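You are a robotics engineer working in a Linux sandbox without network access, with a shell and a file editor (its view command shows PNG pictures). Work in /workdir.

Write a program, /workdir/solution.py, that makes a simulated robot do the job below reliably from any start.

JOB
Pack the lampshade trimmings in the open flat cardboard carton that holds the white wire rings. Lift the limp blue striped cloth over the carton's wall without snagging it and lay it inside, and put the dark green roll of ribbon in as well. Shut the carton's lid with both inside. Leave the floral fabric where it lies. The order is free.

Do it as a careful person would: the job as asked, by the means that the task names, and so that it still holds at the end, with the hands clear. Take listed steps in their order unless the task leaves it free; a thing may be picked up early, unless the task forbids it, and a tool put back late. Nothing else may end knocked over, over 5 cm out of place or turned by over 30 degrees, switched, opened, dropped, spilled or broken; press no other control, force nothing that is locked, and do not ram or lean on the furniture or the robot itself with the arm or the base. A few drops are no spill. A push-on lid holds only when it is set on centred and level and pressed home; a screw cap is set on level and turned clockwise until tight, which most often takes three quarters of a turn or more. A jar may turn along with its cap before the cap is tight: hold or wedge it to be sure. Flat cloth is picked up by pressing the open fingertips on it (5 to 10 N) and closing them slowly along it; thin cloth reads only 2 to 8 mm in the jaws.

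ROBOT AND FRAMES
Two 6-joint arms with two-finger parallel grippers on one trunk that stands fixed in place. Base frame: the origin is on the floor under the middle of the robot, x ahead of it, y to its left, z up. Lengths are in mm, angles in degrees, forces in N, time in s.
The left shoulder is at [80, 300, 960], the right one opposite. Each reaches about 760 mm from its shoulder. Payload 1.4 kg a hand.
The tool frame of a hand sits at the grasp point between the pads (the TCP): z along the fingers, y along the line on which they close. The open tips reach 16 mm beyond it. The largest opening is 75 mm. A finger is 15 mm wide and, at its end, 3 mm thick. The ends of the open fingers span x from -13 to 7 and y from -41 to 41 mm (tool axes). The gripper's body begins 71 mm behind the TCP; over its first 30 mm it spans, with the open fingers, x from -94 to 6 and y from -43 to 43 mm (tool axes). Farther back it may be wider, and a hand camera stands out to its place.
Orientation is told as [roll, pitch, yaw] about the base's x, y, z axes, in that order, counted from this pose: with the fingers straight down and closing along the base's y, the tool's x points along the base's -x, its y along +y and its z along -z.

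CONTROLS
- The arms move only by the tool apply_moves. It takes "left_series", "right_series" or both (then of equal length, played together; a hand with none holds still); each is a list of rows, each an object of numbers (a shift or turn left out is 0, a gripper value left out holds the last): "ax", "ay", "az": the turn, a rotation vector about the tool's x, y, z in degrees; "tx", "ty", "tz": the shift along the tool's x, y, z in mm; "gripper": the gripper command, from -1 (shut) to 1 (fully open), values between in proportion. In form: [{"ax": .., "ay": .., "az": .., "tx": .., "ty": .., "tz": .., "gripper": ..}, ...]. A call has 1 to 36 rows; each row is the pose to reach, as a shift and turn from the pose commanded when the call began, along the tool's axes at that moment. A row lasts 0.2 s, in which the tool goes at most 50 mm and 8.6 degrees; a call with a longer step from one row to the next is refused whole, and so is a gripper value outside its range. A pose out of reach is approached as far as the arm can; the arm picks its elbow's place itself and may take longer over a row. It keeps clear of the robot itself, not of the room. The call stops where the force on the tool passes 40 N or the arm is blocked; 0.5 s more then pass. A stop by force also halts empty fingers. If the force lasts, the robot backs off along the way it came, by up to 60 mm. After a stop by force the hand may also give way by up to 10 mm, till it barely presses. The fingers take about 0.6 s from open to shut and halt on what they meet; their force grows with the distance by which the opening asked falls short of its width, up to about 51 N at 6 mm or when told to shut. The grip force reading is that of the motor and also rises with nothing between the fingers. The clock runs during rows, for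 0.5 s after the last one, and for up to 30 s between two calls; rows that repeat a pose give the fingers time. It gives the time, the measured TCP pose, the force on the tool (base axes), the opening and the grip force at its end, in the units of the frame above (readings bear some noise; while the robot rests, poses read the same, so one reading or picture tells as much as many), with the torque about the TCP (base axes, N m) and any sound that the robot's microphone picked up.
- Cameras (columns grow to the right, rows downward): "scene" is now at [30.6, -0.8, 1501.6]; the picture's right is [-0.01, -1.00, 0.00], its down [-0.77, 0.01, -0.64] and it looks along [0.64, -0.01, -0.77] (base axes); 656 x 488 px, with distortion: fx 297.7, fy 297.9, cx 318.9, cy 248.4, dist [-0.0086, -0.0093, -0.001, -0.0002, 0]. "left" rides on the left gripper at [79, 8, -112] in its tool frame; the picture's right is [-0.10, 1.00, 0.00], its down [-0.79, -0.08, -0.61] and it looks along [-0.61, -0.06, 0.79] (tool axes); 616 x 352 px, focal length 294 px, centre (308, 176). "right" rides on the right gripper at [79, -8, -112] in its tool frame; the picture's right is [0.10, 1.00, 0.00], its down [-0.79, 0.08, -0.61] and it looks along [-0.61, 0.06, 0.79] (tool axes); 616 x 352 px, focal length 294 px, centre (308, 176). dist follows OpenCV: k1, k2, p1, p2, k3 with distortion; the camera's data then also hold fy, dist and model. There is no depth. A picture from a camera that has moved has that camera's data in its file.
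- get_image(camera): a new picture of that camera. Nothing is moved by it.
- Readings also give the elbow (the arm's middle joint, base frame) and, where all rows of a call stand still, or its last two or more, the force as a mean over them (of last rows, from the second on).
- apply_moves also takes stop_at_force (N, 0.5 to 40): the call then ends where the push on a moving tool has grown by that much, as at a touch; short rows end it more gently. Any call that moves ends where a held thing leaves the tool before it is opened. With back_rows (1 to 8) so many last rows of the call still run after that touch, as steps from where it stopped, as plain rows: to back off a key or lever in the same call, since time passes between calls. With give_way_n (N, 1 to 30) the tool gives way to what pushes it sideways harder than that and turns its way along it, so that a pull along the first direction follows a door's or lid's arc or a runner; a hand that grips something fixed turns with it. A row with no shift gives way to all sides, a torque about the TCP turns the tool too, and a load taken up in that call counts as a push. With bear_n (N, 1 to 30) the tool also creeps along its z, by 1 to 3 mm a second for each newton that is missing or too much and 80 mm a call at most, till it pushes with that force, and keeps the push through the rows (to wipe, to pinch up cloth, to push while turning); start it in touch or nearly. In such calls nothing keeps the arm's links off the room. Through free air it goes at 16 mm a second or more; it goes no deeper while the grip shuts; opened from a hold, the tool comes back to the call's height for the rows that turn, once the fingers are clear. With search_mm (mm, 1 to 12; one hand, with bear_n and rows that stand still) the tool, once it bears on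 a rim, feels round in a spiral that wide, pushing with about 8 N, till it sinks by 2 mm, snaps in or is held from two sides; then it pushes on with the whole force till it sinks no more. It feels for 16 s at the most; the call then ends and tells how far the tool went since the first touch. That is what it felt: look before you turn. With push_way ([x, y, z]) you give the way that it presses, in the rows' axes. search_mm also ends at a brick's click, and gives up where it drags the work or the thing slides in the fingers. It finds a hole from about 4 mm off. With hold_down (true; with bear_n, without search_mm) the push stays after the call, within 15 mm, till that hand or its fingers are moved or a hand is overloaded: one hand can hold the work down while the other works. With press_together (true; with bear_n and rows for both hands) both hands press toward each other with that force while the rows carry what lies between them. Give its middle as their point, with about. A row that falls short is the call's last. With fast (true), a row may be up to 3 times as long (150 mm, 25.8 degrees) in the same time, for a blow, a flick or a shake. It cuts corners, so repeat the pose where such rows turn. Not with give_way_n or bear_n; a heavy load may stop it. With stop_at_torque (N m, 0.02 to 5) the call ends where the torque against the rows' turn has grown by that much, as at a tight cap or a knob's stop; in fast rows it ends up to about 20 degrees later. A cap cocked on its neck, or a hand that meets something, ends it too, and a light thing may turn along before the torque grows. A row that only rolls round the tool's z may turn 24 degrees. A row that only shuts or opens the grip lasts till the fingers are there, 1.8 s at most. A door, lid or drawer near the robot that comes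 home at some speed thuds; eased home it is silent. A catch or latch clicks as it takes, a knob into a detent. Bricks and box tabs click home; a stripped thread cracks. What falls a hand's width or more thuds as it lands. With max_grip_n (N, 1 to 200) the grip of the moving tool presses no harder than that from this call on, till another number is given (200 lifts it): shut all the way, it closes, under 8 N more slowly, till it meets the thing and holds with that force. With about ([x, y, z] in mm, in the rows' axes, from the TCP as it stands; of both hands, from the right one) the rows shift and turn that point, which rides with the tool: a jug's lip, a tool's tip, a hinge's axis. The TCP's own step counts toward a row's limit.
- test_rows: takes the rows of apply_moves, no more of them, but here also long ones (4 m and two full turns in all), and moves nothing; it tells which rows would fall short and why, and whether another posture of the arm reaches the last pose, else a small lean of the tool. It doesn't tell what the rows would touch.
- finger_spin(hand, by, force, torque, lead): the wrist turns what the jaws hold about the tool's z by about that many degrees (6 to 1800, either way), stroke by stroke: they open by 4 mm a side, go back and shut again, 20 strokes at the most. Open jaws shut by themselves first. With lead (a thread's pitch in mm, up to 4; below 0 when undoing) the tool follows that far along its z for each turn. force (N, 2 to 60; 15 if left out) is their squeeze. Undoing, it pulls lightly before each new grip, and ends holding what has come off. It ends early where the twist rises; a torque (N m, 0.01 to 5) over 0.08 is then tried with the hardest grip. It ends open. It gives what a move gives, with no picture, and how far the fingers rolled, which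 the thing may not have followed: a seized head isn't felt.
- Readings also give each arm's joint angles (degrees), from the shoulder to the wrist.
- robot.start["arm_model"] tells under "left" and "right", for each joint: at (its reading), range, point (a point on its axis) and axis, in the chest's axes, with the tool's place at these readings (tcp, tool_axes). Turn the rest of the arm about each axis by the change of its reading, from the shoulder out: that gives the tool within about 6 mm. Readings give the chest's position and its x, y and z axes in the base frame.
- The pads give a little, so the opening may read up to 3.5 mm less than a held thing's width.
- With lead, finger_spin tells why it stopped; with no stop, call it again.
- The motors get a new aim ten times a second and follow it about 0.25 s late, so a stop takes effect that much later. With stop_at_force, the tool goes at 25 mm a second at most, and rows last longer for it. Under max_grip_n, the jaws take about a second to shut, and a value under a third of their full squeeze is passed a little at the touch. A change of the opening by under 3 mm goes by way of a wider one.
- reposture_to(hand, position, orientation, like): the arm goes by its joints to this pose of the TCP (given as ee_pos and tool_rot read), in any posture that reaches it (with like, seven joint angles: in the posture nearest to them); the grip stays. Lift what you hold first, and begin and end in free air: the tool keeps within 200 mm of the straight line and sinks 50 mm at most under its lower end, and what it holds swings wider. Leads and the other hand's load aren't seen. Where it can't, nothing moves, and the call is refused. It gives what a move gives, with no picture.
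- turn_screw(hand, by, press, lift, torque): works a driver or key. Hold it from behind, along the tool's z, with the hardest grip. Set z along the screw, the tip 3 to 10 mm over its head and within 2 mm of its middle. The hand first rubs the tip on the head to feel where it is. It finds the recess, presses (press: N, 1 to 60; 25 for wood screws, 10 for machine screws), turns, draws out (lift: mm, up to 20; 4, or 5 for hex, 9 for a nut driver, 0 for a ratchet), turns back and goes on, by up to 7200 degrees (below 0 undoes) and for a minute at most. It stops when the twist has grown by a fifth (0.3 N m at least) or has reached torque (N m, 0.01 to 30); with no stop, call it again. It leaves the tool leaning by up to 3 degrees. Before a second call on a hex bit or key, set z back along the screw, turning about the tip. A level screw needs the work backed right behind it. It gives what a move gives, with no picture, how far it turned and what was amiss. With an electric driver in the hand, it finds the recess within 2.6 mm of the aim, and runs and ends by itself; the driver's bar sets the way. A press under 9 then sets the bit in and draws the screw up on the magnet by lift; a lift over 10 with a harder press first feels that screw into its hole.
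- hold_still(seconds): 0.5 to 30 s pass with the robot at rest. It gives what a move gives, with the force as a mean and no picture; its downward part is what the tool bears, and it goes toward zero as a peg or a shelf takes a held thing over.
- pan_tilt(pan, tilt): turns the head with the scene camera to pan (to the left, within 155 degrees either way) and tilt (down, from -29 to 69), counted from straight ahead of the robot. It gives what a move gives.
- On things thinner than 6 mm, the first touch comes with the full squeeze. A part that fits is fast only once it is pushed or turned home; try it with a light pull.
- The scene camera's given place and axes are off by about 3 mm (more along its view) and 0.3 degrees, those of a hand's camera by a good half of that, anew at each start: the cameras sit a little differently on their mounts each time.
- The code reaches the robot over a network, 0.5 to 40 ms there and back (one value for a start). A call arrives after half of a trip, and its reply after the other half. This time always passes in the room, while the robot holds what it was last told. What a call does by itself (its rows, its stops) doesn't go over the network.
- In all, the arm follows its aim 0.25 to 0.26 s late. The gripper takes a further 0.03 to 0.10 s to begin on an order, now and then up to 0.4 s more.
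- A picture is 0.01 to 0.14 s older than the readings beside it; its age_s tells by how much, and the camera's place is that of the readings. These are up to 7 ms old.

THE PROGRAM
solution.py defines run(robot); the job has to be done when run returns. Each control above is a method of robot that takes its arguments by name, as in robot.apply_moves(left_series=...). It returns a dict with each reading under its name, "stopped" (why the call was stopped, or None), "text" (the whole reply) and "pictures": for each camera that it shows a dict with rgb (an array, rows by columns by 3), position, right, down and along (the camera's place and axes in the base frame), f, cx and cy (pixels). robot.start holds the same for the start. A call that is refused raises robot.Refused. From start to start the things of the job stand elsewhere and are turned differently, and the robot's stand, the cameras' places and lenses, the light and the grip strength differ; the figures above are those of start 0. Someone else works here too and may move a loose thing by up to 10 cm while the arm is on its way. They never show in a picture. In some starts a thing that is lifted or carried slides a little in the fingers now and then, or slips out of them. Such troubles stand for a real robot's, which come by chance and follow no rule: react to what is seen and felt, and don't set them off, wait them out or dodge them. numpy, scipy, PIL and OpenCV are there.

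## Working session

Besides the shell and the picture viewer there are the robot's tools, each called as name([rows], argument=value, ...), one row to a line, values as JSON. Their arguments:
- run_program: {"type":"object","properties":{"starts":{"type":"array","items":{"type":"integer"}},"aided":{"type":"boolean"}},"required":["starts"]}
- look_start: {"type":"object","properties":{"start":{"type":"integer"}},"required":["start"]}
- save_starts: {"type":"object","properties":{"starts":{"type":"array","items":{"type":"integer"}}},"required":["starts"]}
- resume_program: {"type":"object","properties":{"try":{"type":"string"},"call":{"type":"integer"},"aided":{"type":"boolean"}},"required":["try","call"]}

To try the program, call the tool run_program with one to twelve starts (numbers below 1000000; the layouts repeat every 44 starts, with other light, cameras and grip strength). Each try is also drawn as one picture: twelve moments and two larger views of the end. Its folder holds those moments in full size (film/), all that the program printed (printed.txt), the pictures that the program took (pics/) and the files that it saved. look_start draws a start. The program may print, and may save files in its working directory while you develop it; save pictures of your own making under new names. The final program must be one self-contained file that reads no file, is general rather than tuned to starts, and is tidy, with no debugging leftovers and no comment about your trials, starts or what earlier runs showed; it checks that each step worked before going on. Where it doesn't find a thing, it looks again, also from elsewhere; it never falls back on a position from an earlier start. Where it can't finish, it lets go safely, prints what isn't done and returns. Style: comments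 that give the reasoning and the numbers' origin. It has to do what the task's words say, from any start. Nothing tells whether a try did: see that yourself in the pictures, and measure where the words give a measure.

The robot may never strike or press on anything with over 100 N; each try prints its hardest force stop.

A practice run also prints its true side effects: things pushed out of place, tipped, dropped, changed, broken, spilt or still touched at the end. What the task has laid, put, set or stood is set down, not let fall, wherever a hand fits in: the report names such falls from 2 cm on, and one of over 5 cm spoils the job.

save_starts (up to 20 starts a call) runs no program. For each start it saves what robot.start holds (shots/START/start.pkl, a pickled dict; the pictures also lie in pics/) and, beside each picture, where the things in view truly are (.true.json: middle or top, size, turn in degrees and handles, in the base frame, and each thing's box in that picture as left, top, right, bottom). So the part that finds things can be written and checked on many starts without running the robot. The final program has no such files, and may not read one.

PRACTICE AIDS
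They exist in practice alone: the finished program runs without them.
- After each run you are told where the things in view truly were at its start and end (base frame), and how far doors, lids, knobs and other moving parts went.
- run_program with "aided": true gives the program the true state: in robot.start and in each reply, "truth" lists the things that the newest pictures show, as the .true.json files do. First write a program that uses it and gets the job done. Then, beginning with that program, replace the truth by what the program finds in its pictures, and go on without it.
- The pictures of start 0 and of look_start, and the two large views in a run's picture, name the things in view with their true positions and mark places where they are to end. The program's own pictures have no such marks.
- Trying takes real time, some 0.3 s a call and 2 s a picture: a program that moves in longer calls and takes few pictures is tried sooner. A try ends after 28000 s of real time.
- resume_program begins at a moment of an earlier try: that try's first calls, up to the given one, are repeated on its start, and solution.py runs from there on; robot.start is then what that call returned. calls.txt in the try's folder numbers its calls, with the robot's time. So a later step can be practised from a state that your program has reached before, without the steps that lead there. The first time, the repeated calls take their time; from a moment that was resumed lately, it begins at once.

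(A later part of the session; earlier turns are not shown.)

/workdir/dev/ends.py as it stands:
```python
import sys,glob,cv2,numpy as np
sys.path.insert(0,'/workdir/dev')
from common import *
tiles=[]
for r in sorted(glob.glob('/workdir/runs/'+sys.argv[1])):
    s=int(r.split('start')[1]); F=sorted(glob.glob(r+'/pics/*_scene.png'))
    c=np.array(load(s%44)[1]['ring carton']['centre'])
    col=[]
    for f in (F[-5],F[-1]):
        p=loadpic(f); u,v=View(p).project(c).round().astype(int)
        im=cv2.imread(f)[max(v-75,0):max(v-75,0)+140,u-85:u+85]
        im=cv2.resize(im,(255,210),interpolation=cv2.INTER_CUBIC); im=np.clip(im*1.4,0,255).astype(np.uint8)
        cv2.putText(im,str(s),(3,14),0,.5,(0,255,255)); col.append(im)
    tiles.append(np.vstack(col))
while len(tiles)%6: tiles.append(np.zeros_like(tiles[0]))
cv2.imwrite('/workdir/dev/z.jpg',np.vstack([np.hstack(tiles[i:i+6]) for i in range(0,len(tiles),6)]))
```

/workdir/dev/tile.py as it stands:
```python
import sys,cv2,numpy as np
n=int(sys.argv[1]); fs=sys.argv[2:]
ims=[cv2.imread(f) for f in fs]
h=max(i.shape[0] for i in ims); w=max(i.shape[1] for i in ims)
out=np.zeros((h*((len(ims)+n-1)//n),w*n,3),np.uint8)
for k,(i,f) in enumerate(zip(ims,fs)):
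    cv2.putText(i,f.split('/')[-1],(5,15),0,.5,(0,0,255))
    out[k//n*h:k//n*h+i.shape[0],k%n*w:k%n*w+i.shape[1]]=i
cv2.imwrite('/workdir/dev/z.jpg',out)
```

View /workdir/dev/z.jpg

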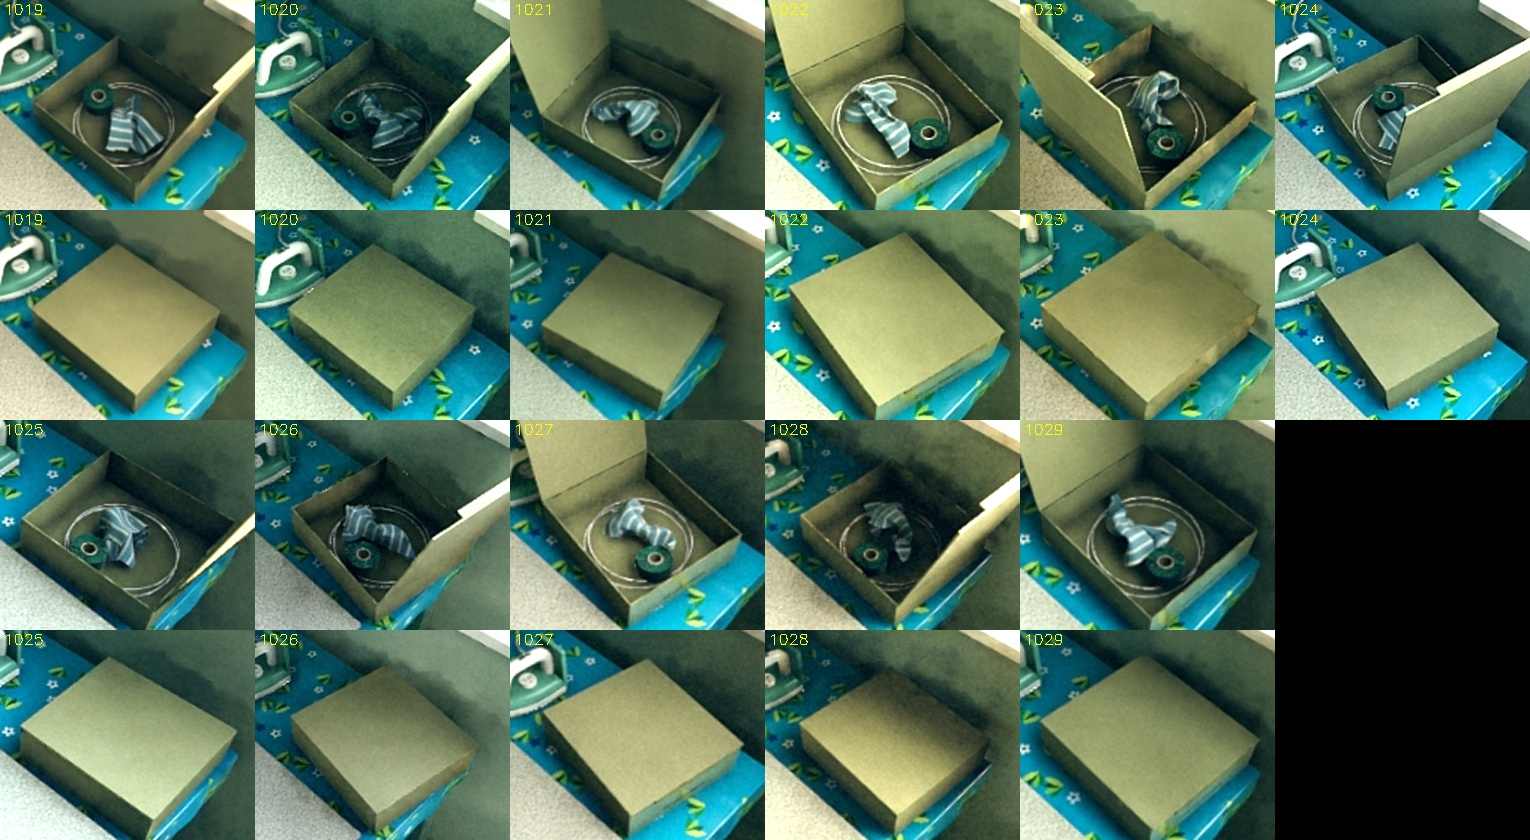

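run_program(starts=[1030,1031,1032,1033,1034,1035,1036,1037,1038,1039,1040])

```text
start 1030: the program ran to its end; ended at 158 s after 85 calls; force stops 0; side effects: none; picture: runs/026_start1030/film.png
truly, at the start (base frame, mm): ribbon roll middle [284.0, 163.0, 786.0], turned 126.0 degrees; ring carton middle [570.0, -44.0, 798.0], turned -28.0 degrees; striped rag middle [448.0, 240.0, 788.0], its own corners [[392.0, 222.0, 773.0], [399.0, 195.0, 798.0], [507.0, 151.0, 782.0], [405.0, 251.0, 782.0]], 27% lying open; ring carton lid middle [652.0, 108.0, 972.0], turned to 105.1 degrees (shut 0.0, open 120.0); wool pressing mat middle [311.0, 382.0, 766.0], turned -45.0 degrees; iron rest middle [530.0, 403.0, 779.0], turned 135.0 degrees; floral fabric piece middle [215.0, 422.0, 773.0], its own corners [[-8.0, 447.0, 772.0], [243.0, 221.0, 772.0], [416.0, 392.0, 780.0], [168.0, 617.0, 772.0]], 100% lying open; iron dial middle [734.0, 227.0, 807.0], turned to 0.0 degrees (shut 0.0, open 240.0); craft iron middle [723.0, 239.0, 817.0], turned 132.0 degrees; wire ring middle [564.0, -43.0, 765.0], turned 152.0 degrees; wire ring middle [579.0, -45.0, 768.0], turned -166.0 degrees; small spray bottle trigger middle [637.0, 649.0, 940.0], turned to -0.0 degrees (shut 0.0, open 20.0); small spray bottle middle [665.0, 636.0, 872.0], turned -25.0 degrees
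truly, at the end (base frame, mm): ribbon roll middle [513.0, 30.0, 781.0], turned 154.0 degrees; ring carton middle [550.0, -27.0, 798.0], turned -29.0 degrees; striped rag middle [559.0, -36.0, 779.0], its own corners [[524.0, -51.0, 764.0], [528.0, -90.0, 780.0], [584.0, -98.0, 772.0], [505.0, -41.0, 775.0]], 22% lying open; ring carton lid middle [547.0, -31.0, 838.0], turned to -0.0 degrees (shut 0.0, open 120.0); floral fabric piece middle [215.0, 422.0, 773.0], its own corners [[-8.0, 447.0, 772.0], [243.0, 221.0, 772.0], [416.0, 392.0, 780.0], [168.0, 617.0, 772.0]], 100% lying open; wool pressing mat middle [311.0, 382.0, 766.0], turned -45.0 degrees; iron rest middle [530.0, 403.0, 779.0], turned 135.0 degrees; small spray bottle trigger middle [637.0, 649.0, 940.0], turned to -0.0 degrees (shut 0.0, open 20.0)
truly, parts that move: ring carton lid turns from 0 (shut) to 120 (open) degrees: 105.1 at the start, -0 to 105.2 on the way, -0 at the end; iron dial turns from 0 (shut) to 240 (open) degrees: 0 at the start, 0 to 0 on the way, 0 at the end; small spray bottle trigger turns from 0 (shut) to 20 (open) degrees: -0 at the start, -0 to -0 on the way, -0 at the end
The roll and the cloth are in the carton, and its lid is shut.

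start 1031: the program ran to its end; ended at 166 s after 92 calls; force stops 0; side effects: none; picture: runs/026_start1031/film.png
truly, at the start (base frame, mm): ribbon roll middle [223.0, 120.0, 786.0], turned -108.0 degrees; ring carton middle [554.0, 9.0, 798.0], turned -51.0 degrees; striped rag middle [377.0, 240.0, 788.0], its own corners [[322.0, 222.0, 773.0], [328.0, 195.0, 798.0], [437.0, 151.0, 782.0], [334.0, 251.0, 782.0]], 27% lying open; ring carton lid middle [688.0, 118.0, 972.0], turned to 105.1 degrees (shut 0.0, open 120.0); iron rest middle [460.0, 403.0, 779.0], turned 135.0 degrees; wool pressing mat middle [240.0, 382.0, 766.0], turned -45.0 degrees; iron dial middle [663.0, 227.0, 807.0], turned to 0.0 degrees (shut 0.0, open 240.0); craft iron middle [652.0, 240.0, 817.0], turned 132.0 degrees; floral fabric piece middle [144.0, 422.0, 773.0], its own corners [[-78.0, 447.0, 772.0], [172.0, 221.0, 772.0], [345.0, 392.0, 780.0], [97.0, 617.0, 772.0]], 100% lying open; wire ring middle [548.0, 12.0, 765.0], turned 129.0 degrees; wire ring middle [562.0, 4.0, 768.0], turned 171.0 degrees; small spray bottle middle [594.0, 636.0, 872.0], turned -25.0 degrees
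truly, at the end (base frame, mm): ribbon roll middle [487.0, -1.0, 780.0], turned -123.0 degrees; ring carton middle [554.0, 8.0, 798.0], turned -51.0 degrees; striped rag middle [584.0, 35.0, 782.0], its own corners [[526.0, 42.0, 764.0], [567.0, -33.0, 787.0], [657.0, 42.0, 775.0], [534.0, 15.0, 777.0]], 25% lying open; ring carton lid middle [550.0, 5.0, 838.0], turned to -0.0 degrees (shut 0.0, open 120.0); wool pressing mat middle [240.0, 382.0, 766.0], turned -45.0 degrees; floral fabric piece middle [144.0, 422.0, 773.0], its own corners [[-78.0, 447.0, 772.0], [172.0, 221.0, 772.0], [345.0, 392.0, 780.0], [97.0, 617.0, 772.0]], 100% lying open; iron rest middle [460.0, 403.0, 779.0], turned 135.0 degrees; small spray bottle trigger middle [566.0, 649.0, 940.0], turned to -0.0 degrees (shut 0.0, open 20.0); small spray bottle middle [594.0, 636.0, 872.0], turned -25.0 degrees
truly, parts that move: ring carton lid turns from 0 (shut) to 120 (open) degrees: 105.1 at the start, -0 to 105.1 on the way, -0 at the end; iron dial turns from 0 (shut) to 240 (open) degrees: 0 at the start, 0 to 0 on the way, 0 at the end; small spray bottle trigger turns from 0 (shut) to 20 (open) degrees: -0 at the start, -0 to -0 on the way, -0 at the end
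Trying again: the ribbon roll is no longer where it was
The roll and the cloth are in the carton, and its lid is shut.

start 1032: the program ran to its end; ended at 176 s after 94 calls; force stops 0; side effects: none; picture: runs/026_start1032/film.png
truly, at the start (base frame, mm): ribbon roll middle [408.0, -19.0, 786.0], turned 136.0 degrees; ring carton middle [628.0, -222.0, 798.0], turned -46.0 degrees; striped rag middle [554.0, 63.0, 788.0], its own corners [[498.0, 45.0, 773.0], [505.0, 19.0, 798.0], [613.0, -26.0, 782.0], [511.0, 75.0, 782.0]], 27% lying open; ring carton lid middle [753.0, -103.0, 972.0], turned to 105.1 degrees (shut 0.0, open 120.0); floral fabric piece middle [321.0, 246.0, 773.0], its own corners [[98.0, 270.0, 772.0], [349.0, 44.0, 772.0], [522.0, 215.0, 780.0], [274.0, 440.0, 772.0]], 100% lying open; wool pressing mat middle [417.0, 205.0, 766.0], turned -45.0 degrees; wire ring middle [622.0, -219.0, 765.0], turned 133.0 degrees; wire ring middle [636.0, -226.0, 768.0], turned 175.0 degrees; iron rest middle [636.0, 226.0, 779.0], turned 135.0 degrees; small spray bottle trigger middle [743.0, 473.0, 940.0], turned to -0.0 degrees (shut 0.0, open 20.0); lid middle [69.0, 553.0, 923.0], turned -70.0 degrees; stiffener bottle middle [69.0, 553.0, 844.0], turned -70.0 degrees; small spray bottle middle [771.0, 460.0, 872.0], turned -25.0 degrees
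truly, at the end (base frame, mm): ribbon roll middle [554.0, -252.0, 782.0], turned 135.0 degrees; ring carton middle [628.0, -222.0, 798.0], turned -46.0 degrees; striped rag middle [624.0, -197.0, 781.0], its own corners [[622.0, -151.0, 764.0], [588.0, -141.0, 794.0], [589.0, -187.0, 765.0], [647.0, -154.0, 791.0]], 22% lying open; ring carton lid middle [624.0, -226.0, 839.0], turned to 0.2 degrees (shut 0.0, open 120.0); floral fabric piece middle [321.0, 246.0, 773.0], its own corners [[98.0, 270.0, 772.0], [349.0, 44.0, 772.0], [522.0, 215.0, 780.0], [274.0, 440.0, 772.0]], 100% lying open; spare glue bottle middle [11.0, 576.0, 818.0], turned -67.0 degrees; wool pressing mat middle [417.0, 205.0, 766.0], turned -45.0 degrees; pin tin middle [-62.0, 600.0, 814.0], turned -60.0 degrees
truly, parts that move: ring carton lid turns from 0 (shut) to 120 (open) degrees: 105.1 at the start, 0.2 to 105.2 on the way, 0.2 at the end; small spray bottle trigger turns from 0 (shut) to 20 (open) degrees: -0 at the start, -0 to -0 on the way, -0 at the end; iron dial turns from 0 (shut) to 240 (open) degrees: 0 at the start, 0 to 0 on the way, 0 at the end
Trying again: the ribbon roll is no longer where it was
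The roll and the cloth are in the carton, and its lid is shut.

start 1033: the program ran to its end; ended at 144 s after 77 calls; force stops 0; side effects: none; picture: runs/026_start1033/film.png
truly, at the start (base frame, mm): ribbon roll middle [240.0, 157.0, 786.0], turned -122.0 degrees; ring carton middle [481.0, -14.0, 798.0], turned -45.0 degrees; striped rag middle [377.0, 240.0, 788.0], its own corners [[322.0, 222.0, 773.0], [328.0, 196.0, 798.0], [437.0, 151.0, 782.0], [334.0, 251.0, 782.0]], 27% lying open; ring carton lid middle [603.0, 108.0, 972.0], turned to 105.0 degrees (shut 0.0, open 120.0); iron rest middle [460.0, 403.0, 779.0], turned 135.0 degrees; wool pressing mat middle [240.0, 382.0, 766.0], turned -45.0 degrees; iron dial middle [663.0, 227.0, 807.0], turned to 0.0 degrees (shut 0.0, open 240.0); craft iron middle [652.0, 239.0, 817.0], turned 132.0 degrees; floral fabric piece middle [144.0, 422.0, 773.0], its own corners [[-78.0, 447.0, 772.0], [172.0, 221.0, 772.0], [345.0, 392.0, 780.0], [97.0, 617.0, 772.0]], 100% lying open; wire ring middle [475.0, -12.0, 765.0], turned 135.0 degrees; wire ring middle [486.0, -17.0, 768.0], turned 175.0 degrees; small spray bottle middle [594.0, 636.0, 872.0], turned -25.0 degrees
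truly, at the end (base frame, mm): ribbon roll middle [406.0, -5.0, 780.0], turned -88.0 degrees; ring carton middle [481.0, -14.0, 798.0], turned -45.0 degrees; striped rag middle [496.0, 12.0, 780.0], its own corners [[433.0, 17.0, 785.0], [450.0, -49.0, 791.0], [584.0, -37.0, 781.0], [449.0, 30.0, 771.0]], 30% lying open; ring carton lid middle [477.0, -18.0, 838.0], turned to -0.0 degrees (shut 0.0, open 120.0); wool pressing mat middle [240.0, 382.0, 766.0], turned -45.0 degrees; floral fabric piece middle [144.0, 422.0, 773.0], its own corners [[-78.0, 447.0, 772.0], [172.0, 221.0, 772.0], [346.0, 392.0, 780.0], [97.0, 617.0, 772.0]], 100% lying open; iron rest middle [460.0, 403.0, 779.0], turned 135.0 degrees; small spray bottle trigger middle [566.0, 649.0, 940.0], turned to -0.0 degrees (shut 0.0, open 20.0); small spray bottle middle [594.0, 636.0, 872.0], turned -25.0 degrees; wire ring middle [475.0, -12.0, 765.0], turned 135.0 degrees; wire ring middle [486.0, -17.0, 769.0], turned 175.0 degrees
truly, parts that move: ring carton lid turns from 0 (shut) to 120 (open) degrees: 105 at the start, -0 to 105.1 on the way, -0 at the end; iron dial turns from 0 (shut) to 240 (open) degrees: 0 at the start, 0 to 0 on the way, 0 at the end; small spray bottle trigger turns from 0 (shut) to 20 (open) degrees: -0 at the start, -0 to -0 on the way, -0 at the end
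The roll and the cloth are in the carton, and its lid is shut.

start 1034: the program ran to its end; ended at 152 s after 79 calls; force stops 0; side effects: none; picture: runs/026_start1034/film.png
truly, at the start (base frame, mm): ribbon roll middle [301.0, 54.0, 786.0], turned 101.0 degrees; ring carton middle [552.0, -85.0, 798.0], turned -45.0 degrees; striped rag middle [448.0, 169.0, 788.0], its own corners [[392.0, 151.0, 773.0], [399.0, 125.0, 798.0], [507.0, 81.0, 782.0], [405.0, 181.0, 782.0]], 27% lying open; ring carton lid middle [674.0, 37.0, 972.0], turned to 105.0 degrees (shut 0.0, open 120.0); wool pressing mat middle [311.0, 311.0, 766.0], turned -45.0 degrees; iron rest middle [530.0, 332.0, 779.0], turned 135.0 degrees; floral fabric piece middle [215.0, 352.0, 773.0], its own corners [[-8.0, 376.0, 772.0], [243.0, 150.0, 772.0], [416.0, 321.0, 780.0], [168.0, 546.0, 772.0]], 100% lying open; wire ring middle [546.0, -82.0, 765.0], turned 135.0 degrees; wire ring middle [557.0, -87.0, 768.0], turned 175.0 degrees; iron dial middle [734.0, 157.0, 807.0], turned to 0.0 degrees (shut 0.0, open 240.0); craft iron middle [723.0, 169.0, 817.0], turned 132.0 degrees; small spray bottle middle [665.0, 566.0, 872.0], turned -25.0 degrees
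truly, at the end (base frame, mm): ribbon roll middle [485.0, -112.0, 782.0], turned 67.0 degrees; ring carton middle [551.0, -85.0, 798.0], turned -45.0 degrees; striped rag middle [577.0, -54.0, 783.0], its own corners [[610.0, -14.0, 765.0], [557.0, -2.0, 767.0], [512.0, -82.0, 764.0], [536.0, -20.0, 765.0]], 23% lying open; ring carton lid middle [548.0, -89.0, 838.0], turned to 0.0 degrees (shut 0.0, open 120.0); floral fabric piece middle [215.0, 352.0, 773.0], its own corners [[-8.0, 376.0, 772.0], [243.0, 150.0, 772.0], [416.0, 321.0, 780.0], [168.0, 546.0, 772.0]], 100% lying open; wool pressing mat middle [311.0, 311.0, 766.0], turned -45.0 degrees; iron rest middle [530.0, 332.0, 779.0], turned 135.0 degrees; small spray bottle trigger middle [637.0, 579.0, 940.0], turned to -0.0 degrees (shut 0.0, open 20.0); stiffener bottle middle [-37.0, 659.0, 844.0], turned -70.0 degrees; wire ring middle [546.0, -82.0, 765.0], turned 135.0 degrees; wire ring middle [557.0, -87.0, 768.0], turned 175.0 degrees; small spray bottle middle [665.0, 566.0, 872.0], turned -25.0 degrees
truly, parts that move: ring carton lid turns from 0 (shut) to 120 (open) degrees: 105 at the start, 0 to 105.1 on the way, 0 at the end; iron dial turns from 0 (shut) to 240 (open) degrees: 0 at the start, 0 to 0 on the way, 0 at the end; small spray bottle trigger turns from 0 (shut) to 20 (open) degrees: -0 at the start, -0 to -0 on the way, -0 at the end
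The roll and the cloth are in the carton, and its lid is shut.

start 1035: the program ran to its end; ended at 149 s after 81 calls; force stops 0; side effects: none; picture: runs/026_start1035/film.png
truly, at the start (base frame, mm): ribbon roll middle [288.0, 85.0, 786.0], turned 165.0 degrees; ring carton middle [580.0, -74.0, 798.0], turned 128.0 degrees; striped rag middle [448.0, 169.0, 788.0], its own corners [[392.0, 151.0, 773.0], [399.0, 125.0, 798.0], [507.0, 81.0, 782.0], [405.0, 181.0, 782.0]], 27% lying open; ring carton lid middle [443.0, -179.0, 972.0], turned to 105.1 degrees (shut 0.0, open 120.0); wool pressing mat middle [311.0, 311.0, 766.0], turned -45.0 degrees; iron rest middle [530.0, 332.0, 779.0], turned 135.0 degrees; floral fabric piece middle [215.0, 352.0, 773.0], its own corners [[-8.0, 376.0, 772.0], [243.0, 150.0, 772.0], [416.0, 321.0, 780.0], [168.0, 546.0, 772.0]], 100% lying open; wire ring middle [572.0, -69.0, 768.0], turned -10.0 degrees; iron dial middle [734.0, 156.0, 807.0], turned to 0.0 degrees (shut 0.0, open 240.0); wire ring middle [585.0, -77.0, 765.0], turned -52.0 degrees; small spray bottle middle [665.0, 566.0, 872.0], turned -25.0 degrees; craft iron middle [723.0, 169.0, 817.0], turned 132.0 degrees
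truly, at the end (base frame, mm): ring carton middle [584.0, -71.0, 798.0], turned 128.0 degrees; striped rag middle [617.0, -51.0, 783.0], its own corners [[682.0, 3.0, 773.0], [594.0, -28.0, 764.0], [546.0, -53.0, 780.0], [630.0, -5.0, 781.0]], 28% lying open; ring carton lid middle [588.0, -68.0, 838.0], turned to -0.0 degrees (shut 0.0, open 120.0); floral fabric piece middle [215.0, 352.0, 773.0], its own corners [[-8.0, 376.0, 772.0], [243.0, 150.0, 772.0], [416.0, 321.0, 780.0], [168.0, 546.0, 772.0]], 100% lying open; wool pressing mat middle [311.0, 311.0, 766.0], turned -45.0 degrees; iron rest middle [530.0, 332.0, 779.0], turned 135.0 degrees; stiffener bottle middle [-37.0, 659.0, 844.0], turned -70.0 degrees; small spray bottle trigger middle [637.0, 579.0, 940.0], turned to -0.0 degrees (shut 0.0, open 20.0)
truly, parts that move: ring carton lid turns from 0 (shut) to 120 (open) degrees: 105.1 at the start, -0 to 105.2 on the way, -0 at the end; iron dial turns from 0 (shut) to 240 (open) degrees: 0 at the start, 0 to 0 on the way, 0 at the end; small spray bottle trigger turns from 0 (shut) to 20 (open) degrees: -0 at the start, -0 to -0 on the way, -0 at the end
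The roll and the cloth are in the carton, and its lid is shut.

start 1036: the program ran to its end; ended at 140 s after 77 calls; force stops 0; side effects: none; picture: runs/026_start1036/film.png
truly, at the start (base frame, mm): ribbon roll middle [305.0, 152.0, 786.0], turned 160.0 degrees; ring carton middle [557.0, 35.0, 798.0], turned -35.0 degrees; striped rag middle [413.0, 275.0, 788.0], its own corners [[357.0, 257.0, 773.0], [364.0, 231.0, 798.0], [472.0, 187.0, 782.0], [369.0, 287.0, 782.0]], 27% lying open; ring carton lid middle [656.0, 177.0, 972.0], turned to 105.1 degrees (shut 0.0, open 120.0); iron rest middle [495.0, 439.0, 779.0], turned 135.0 degrees; wool pressing mat middle [276.0, 417.0, 766.0], turned -45.0 degrees; floral fabric piece middle [180.0, 458.0, 773.0], its own corners [[-43.0, 482.0, 772.0], [207.0, 257.0, 772.0], [381.0, 427.0, 780.0], [133.0, 652.0, 772.0]], 100% lying open; craft iron middle [688.0, 275.0, 817.0], turned 132.0 degrees; wire ring middle [551.0, 37.0, 765.0], turned 145.0 degrees; wire ring middle [566.0, 33.0, 768.0], turned -173.0 degrees; small spray bottle trigger middle [602.0, 685.0, 940.0], turned to -0.0 degrees (shut 0.0, open 20.0); small spray bottle middle [629.0, 672.0, 872.0], turned -25.0 degrees
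truly, at the end (base frame, mm): ring carton middle [557.0, 35.0, 798.0], turned -35.0 degrees; striped rag middle [579.0, 46.0, 786.0], its own corners [[543.0, 16.0, 767.0], [547.0, -16.0, 792.0], [645.0, 36.0, 766.0], [512.0, 55.0, 780.0]], 23% lying open; ring carton lid middle [554.0, 31.0, 838.0], turned to -0.0 degrees (shut 0.0, open 120.0); wool pressing mat middle [276.0, 417.0, 766.0], turned -45.0 degrees; floral fabric piece middle [180.0, 458.0, 773.0], its own corners [[-43.0, 482.0, 772.0], [208.0, 257.0, 772.0], [381.0, 427.0, 780.0], [133.0, 652.0, 772.0]], 100% lying open; iron rest middle [495.0, 438.0, 779.0], turned 135.0 degrees; small spray bottle trigger middle [602.0, 685.0, 940.0], turned to -0.0 degrees (shut 0.0, open 20.0)
truly, parts that move: ring carton lid turns from 0 (shut) to 120 (open) degrees: 105.1 at the start, -0 to 105.2 on the way, -0 at the end; small spray bottle trigger turns from 0 (shut) to 20 (open) degrees: -0 at the start, -0 to -0 on the way, -0 at the end; iron dial turns from 0 (shut) to 240 (open) degrees: 0 at the start, 0 to 0 on the way, 0 at the end
The roll and the cloth are in the carton, and its lid is shut.

start 1037: the program ran to its end; ended at 175 s after 96 calls; force stops 0; side effects: none; picture: runs/026_start1037/film.png
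truly, at the start (base frame, mm): ribbon roll middle [325.0, 120.0, 786.0], turned 64.0 degrees; ring carton middle [562.0, -108.0, 798.0], turned -58.0 degrees; striped rag middle [483.0, 204.0, 788.0], its own corners [[428.0, 187.0, 773.0], [434.0, 160.0, 798.0], [543.0, 116.0, 782.0], [440.0, 216.0, 782.0]], 27% lying open; ring carton lid middle [708.0, -16.0, 972.0], turned to 105.1 degrees (shut 0.0, open 120.0); wool pressing mat middle [346.0, 347.0, 766.0], turned -45.0 degrees; floral fabric piece middle [250.0, 387.0, 773.0], its own corners [[28.0, 411.0, 772.0], [278.0, 186.0, 772.0], [451.0, 357.0, 780.0], [203.0, 581.0, 772.0]], 100% lying open; iron rest middle [566.0, 368.0, 779.0], turned 135.0 degrees; wire ring middle [570.0, -114.0, 768.0], turned 164.0 degrees; wire ring middle [557.0, -104.0, 765.0], turned 122.0 degrees; iron dial middle [769.0, 192.0, 807.0], turned to 0.0 degrees (shut 0.0, open 240.0); craft iron middle [758.0, 204.0, 817.0], turned 132.0 degrees; small spray bottle trigger middle [672.0, 614.0, 940.0], turned to -0.0 degrees (shut 0.0, open 20.0); small spray bottle middle [700.0, 601.0, 872.0], turned -25.0 degrees
truly, at the end (base frame, mm): ring carton middle [551.0, -94.0, 798.0], turned -58.0 degrees; striped rag middle [592.0, -88.0, 778.0], its own corners [[666.0, -47.0, 776.0], [610.0, -33.0, 786.0], [537.0, -71.0, 766.0], [614.0, -32.0, 790.0]], 27% lying open; ring carton lid middle [547.0, -97.0, 838.0], turned to -0.0 degrees (shut 0.0, open 120.0); floral fabric piece middle [250.0, 387.0, 773.0], its own corners [[28.0, 411.0, 772.0], [278.0, 186.0, 772.0], [451.0, 357.0, 780.0], [203.0, 581.0, 772.0]], 100% lying open; wool pressing mat middle [346.0, 347.0, 766.0], turned -45.0 degrees; iron rest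 middle [566.0, 368.0, 779.0], turned 135.0 degrees; wire ring middle [546.0, -91.0, 765.0], turned 122.0 degrees; wire ring middle [559.0, -100.0, 768.0], turned 164.0 degrees
truly, parts that move: ring carton lid turns from 0 (shut) to 120 (open) degrees: 105.1 at the start, -0 to 105.4 on the way, -0 at the end; iron dial turns from 0 (shut) to 240 (open) degrees: 0 at the start, 0 to 0 on the way, 0 at the end; small spray bottle trigger turns from 0 (shut) to 20 (open) degrees: -0 at the start, -0 to -0 on the way, -0 at the end
The roll and the cloth are in the carton, and its lid is shut.

start 1038: the program ran to its end; ended at 146 s after 77 calls; force stops 0; side effects: none; picture: runs/026_start1038/film.png
truly, at the start (base frame, mm): ribbon roll middle [343.0, 36.0, 786.0], turned -61.0 degrees; ring carton middle [595.0, -25.0, 798.0], turned 130.0 degrees; striped rag middle [413.0, 204.0, 788.0], its own corners [[357.0, 187.0, 773.0], [364.0, 160.0, 798.0], [472.0, 116.0, 782.0], [369.0, 216.0, 782.0]], 27% lying open; ring carton lid middle [462.0, -135.0, 972.0], turned to 105.1 degrees (shut 0.0, open 120.0); iron rest middle [495.0, 368.0, 779.0], turned 135.0 degrees; wool pressing mat middle [276.0, 347.0, 766.0], turned -45.0 degrees; floral fabric piece middle [180.0, 387.0, 773.0], its own corners [[-43.0, 411.0, 772.0], [207.0, 186.0, 772.0], [381.0, 357.0, 780.0], [133.0, 581.0, 772.0]], 100% lying open; iron dial middle [700.0, 191.0, 807.0], turned to 0.0 degrees (shut 0.0, open 240.0); craft iron middle [689.0, 203.0, 817.0], turned 132.0 degrees; small spray bottle middle [629.0, 601.0, 872.0], turned -25.0 degrees; wire ring middle [587.0, -20.0, 768.0], turned -9.0 degrees; wire ring middle [600.0, -28.0, 765.0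], turned -51.0 degrees
truly, at the end (base frame, mm): ring carton middle [595.0, -25.0, 798.0], turned 130.0 degrees; striped rag middle [610.0, -9.0, 780.0], its own corners [[670.0, 29.0, 764.0], [606.0, 53.0, 764.0], [535.0, -54.0, 765.0], [621.0, 58.0, 767.0]], 25% lying open; ring carton lid middle [599.0, -21.0, 838.0], turned to -0.0 degrees (shut 0.0, open 120.0); floral fabric piece middle [180.0, 387.0, 773.0], its own corners [[-43.0, 411.0, 772.0], [208.0, 186.0, 772.0], [381.0, 357.0, 780.0], [133.0, 581.0, 772.0]], 100% lying open; wool pressing mat middle [276.0, 347.0, 766.0], turned -45.0 degrees; iron rest middle [495.0, 368.0, 779.0], turned 135.0 degrees; small spray bottle trigger middle [602.0, 614.0, 940.0], turned to -0.0 degrees (shut 0.0, open 20.0); small spray bottle middle [629.0, 601.0, 872.0], turned -25.0 degrees
truly, parts that move: ring carton lid turns from 0 (shut) to 120 (open) degrees: 105.1 at the start, -0 to 105.1 on the way, -0 at the end; iron dial turns from 0 (shut) to 240 (open) degrees: 0 at the start, 0 to 0 on the way, 0 at the end; small spray bottle trigger turns from 0 (shut) to 20 (open) degrees: -0 at the start, -0 to -0 on the way, -0 at the end
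The roll and the cloth are in the carton, and its lid is shut.

start 1039: the program ran to its end; ended at 157 s after 78 calls; force stops 0; side effects: none; picture: runs/026_start1039/film.png
truly, at the start (base frame, mm): ribbon roll middle [235.0, 106.0, 786.0], turned 28.0 degrees; ring carton middle [552.0, -57.0, 798.0], turned 29.0 degrees; striped rag middle [413.0, 204.0, 788.0], its own corners [[357.0, 187.0, 773.0], [364.0, 160.0, 798.0], [472.0, 116.0, 782.0], [369.0, 216.0, 782.0]], 27% lying open; ring carton lid middle [469.0, 94.0, 972.0], turned to 105.1 degrees (shut 0.0, open 120.0); iron rest middle [495.0, 368.0, 779.0], turned 135.0 degrees; wool pressing mat middle [276.0, 347.0, 766.0], turned -45.0 degrees; floral fabric piece middle [180.0, 387.0, 773.0], its own corners [[-43.0, 411.0, 772.0], [207.0, 186.0, 772.0], [381.0, 357.0, 780.0], [133.0, 581.0, 772.0]], 100% lying open; iron dial middle [699.0, 192.0, 807.0], turned to 0.0 degrees (shut 0.0, open 240.0); craft iron middle [688.0, 204.0, 817.0], turned 132.0 degrees; wire ring middle [548.0, -62.0, 765.0], turned -151.0 degrees; wire ring middle [558.0, -50.0, 768.0], turned -109.0 degrees; small spray bottle middle [629.0, 601.0, 872.0], turned -25.0 degrees
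truly, at the end (base frame, mm): ring carton middle [553.0, -57.0, 798.0], turned 29.0 degrees; striped rag middle [572.0, -102.0, 781.0], its own corners [[542.0, -22.0, 765.0], [501.0, -110.0, 764.0], [596.0, -129.0, 764.0], [540.0, -67.0, 786.0]], 28% lying open; ring carton lid middle [556.0, -62.0, 838.0], turned to -0.0 degrees (shut 0.0, open 120.0); floral fabric piece middle [180.0, 387.0, 773.0], its own corners [[-43.0, 411.0, 772.0], [207.0, 186.0, 772.0], [381.0, 357.0, 780.0], [133.0, 581.0, 772.0]], 100% lying open; wool pressing mat middle [276.0, 347.0, 766.0], turned -45.0 degrees; iron rest middle [495.0, 368.0, 779.0], turned 135.0 degrees; small spray bottle trigger middle [602.0, 614.0, 940.0], turned to -0.0 degrees (shut 0.0, open 20.0); small spray bottle middle [629.0, 601.0, 872.0], turned -25.0 degrees
truly, parts that move: ring carton lid turns from 0 (shut) to 120 (open) degrees: 105.1 at the start, -0 to 105.2 on the way, -0 at the end; iron dial turns from 0 (shut) to 240 (open) degrees: 0 at the start, 0 to 0 on the way, 0 at the end; small spray bottle trigger turns from 0 (shut) to 20 (open) degrees: -0 at the start, -0 to -0 on the way, -0 at the end
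The roll and the cloth are in the carton, and its lid is shut.

start 1040: the program ran to its end; ended at 249 s after 127 calls; force stops 0; side effects: none; picture: runs/026_start1040/film.png
truly, at the start (base frame, mm): ribbon roll middle [423.0, 62.0, 786.0], turned -144.0 degrees; ring carton middle [675.0, -87.0, 798.0], turned 58.0 degrees; striped rag middle [554.0, 204.0, 788.0], its own corners [[498.0, 187.0, 773.0], [505.0, 160.0, 798.0], [614.0, 116.0, 782.0], [511.0, 216.0, 782.0]], 27% lying open; ring carton lid middle [530.0, 6.0, 972.0], turned to 105.1 degrees (shut 0.0, open 120.0); wool pressing mat middle [417.0, 347.0, 766.0], turned -45.0 degrees; floral fabric piece middle [321.0, 387.0, 773.0], its own corners [[98.0, 411.0, 772.0], [349.0, 186.0, 772.0], [522.0, 357.0, 780.0], [274.0, 581.0, 772.0]], 100% lying open; iron rest middle [636.0, 368.0, 779.0], turned 135.0 degrees; wire ring middle [674.0, -93.0, 765.0], turned -123.0 degrees; wire ring middle [677.0, -78.0, 768.0], turned -81.0 degrees
truly, at the end (base frame, mm): ring carton middle [675.0, -86.0, 798.0], turned 57.0 degrees; striped rag middle [718.0, -101.0, 784.0], its own corners [[741.0, -63.0, 772.0], [707.0, -162.0, 764.0], [751.0, -82.0, 764.0], [706.0, -161.0, 766.0]], 22% lying open; ring carton lid middle [679.0, -89.0, 838.0], turned to -0.0 degrees (shut 0.0, open 120.0); floral fabric piece middle [321.0, 387.0, 773.0], its own corners [[99.0, 411.0, 772.0], [349.0, 186.0, 772.0], [522.0, 357.0, 780.0], [274.0, 581.0, 772.0]], 100% lying open; wool pressing mat middle [417.0, 347.0, 766.0], turned -45.0 degrees; iron rest middle [636.0, 368.0, 779.0], turned 135.0 degrees
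truly, parts that move: ring carton lid turns from 0 (shut) to 120 (open) degrees: 105.1 at the start, -0 to 105.3 on the way, -0 at the end; iron dial turns from 0 (shut) to 240 (open) degrees: 0 at the start, 0 to 0 on the way, 0 at the end; small spray bottle trigger turns from 0 (shut) to 20 (open) degrees: -0 at the start, -0 to -0 on the way, -0 at the end
Trying again: the ribbon roll is no longer where it was
The roll and the cloth are in the carton, and its lid is shut.
```

```bash
cd /workdir && python3 dev/ends.py '026*'
```

```text
(no output)
```

View /workdir/dev/z.jpg

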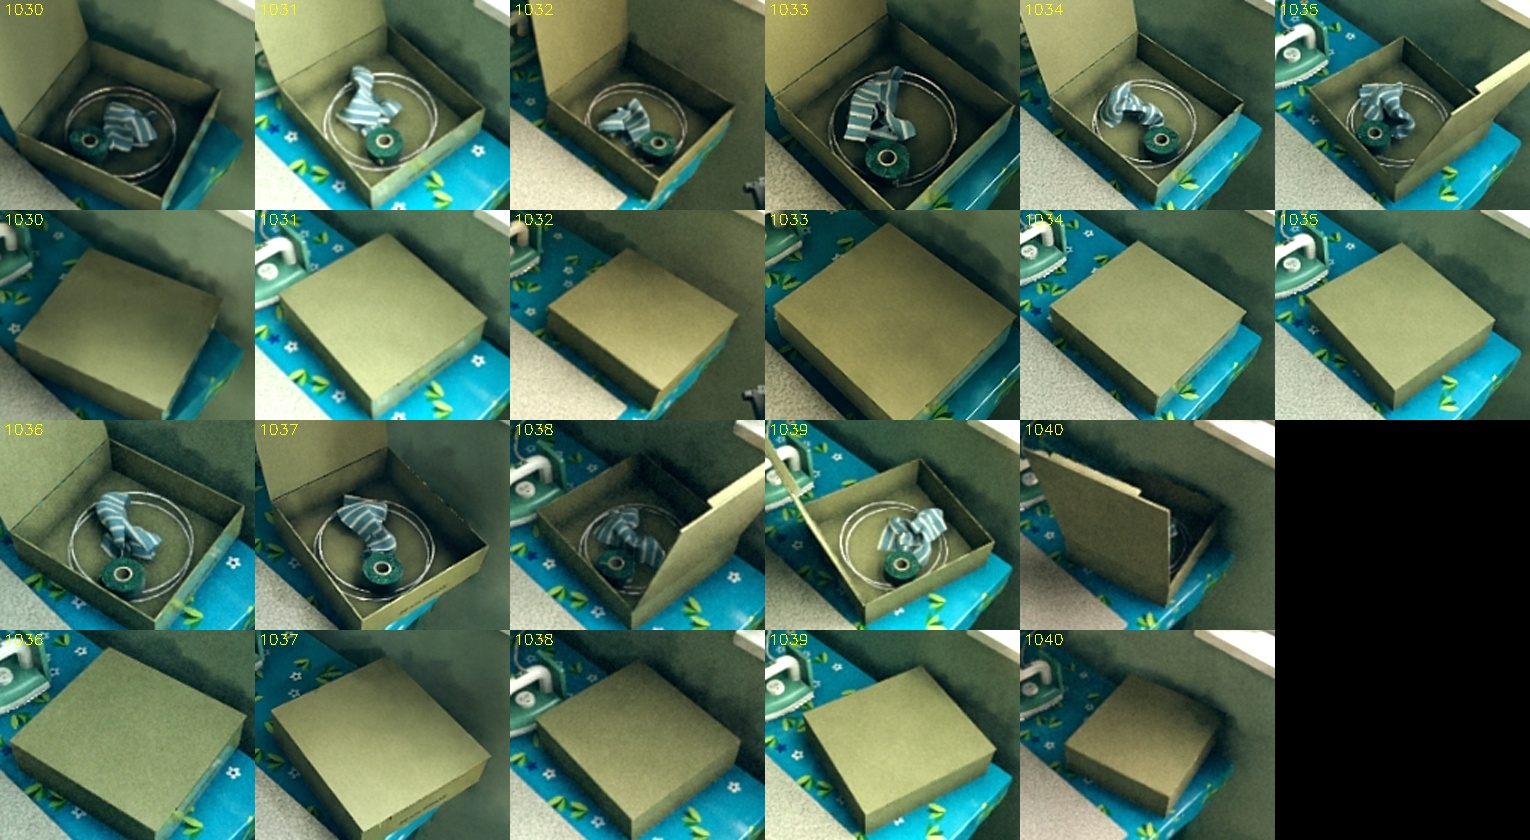

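```bash
cd /workdir && python3 dev/tile.py 1 $(ls runs/026_start1040/pics/*.png | grep -v scene | tail -1)
```

```text
(no output)
```

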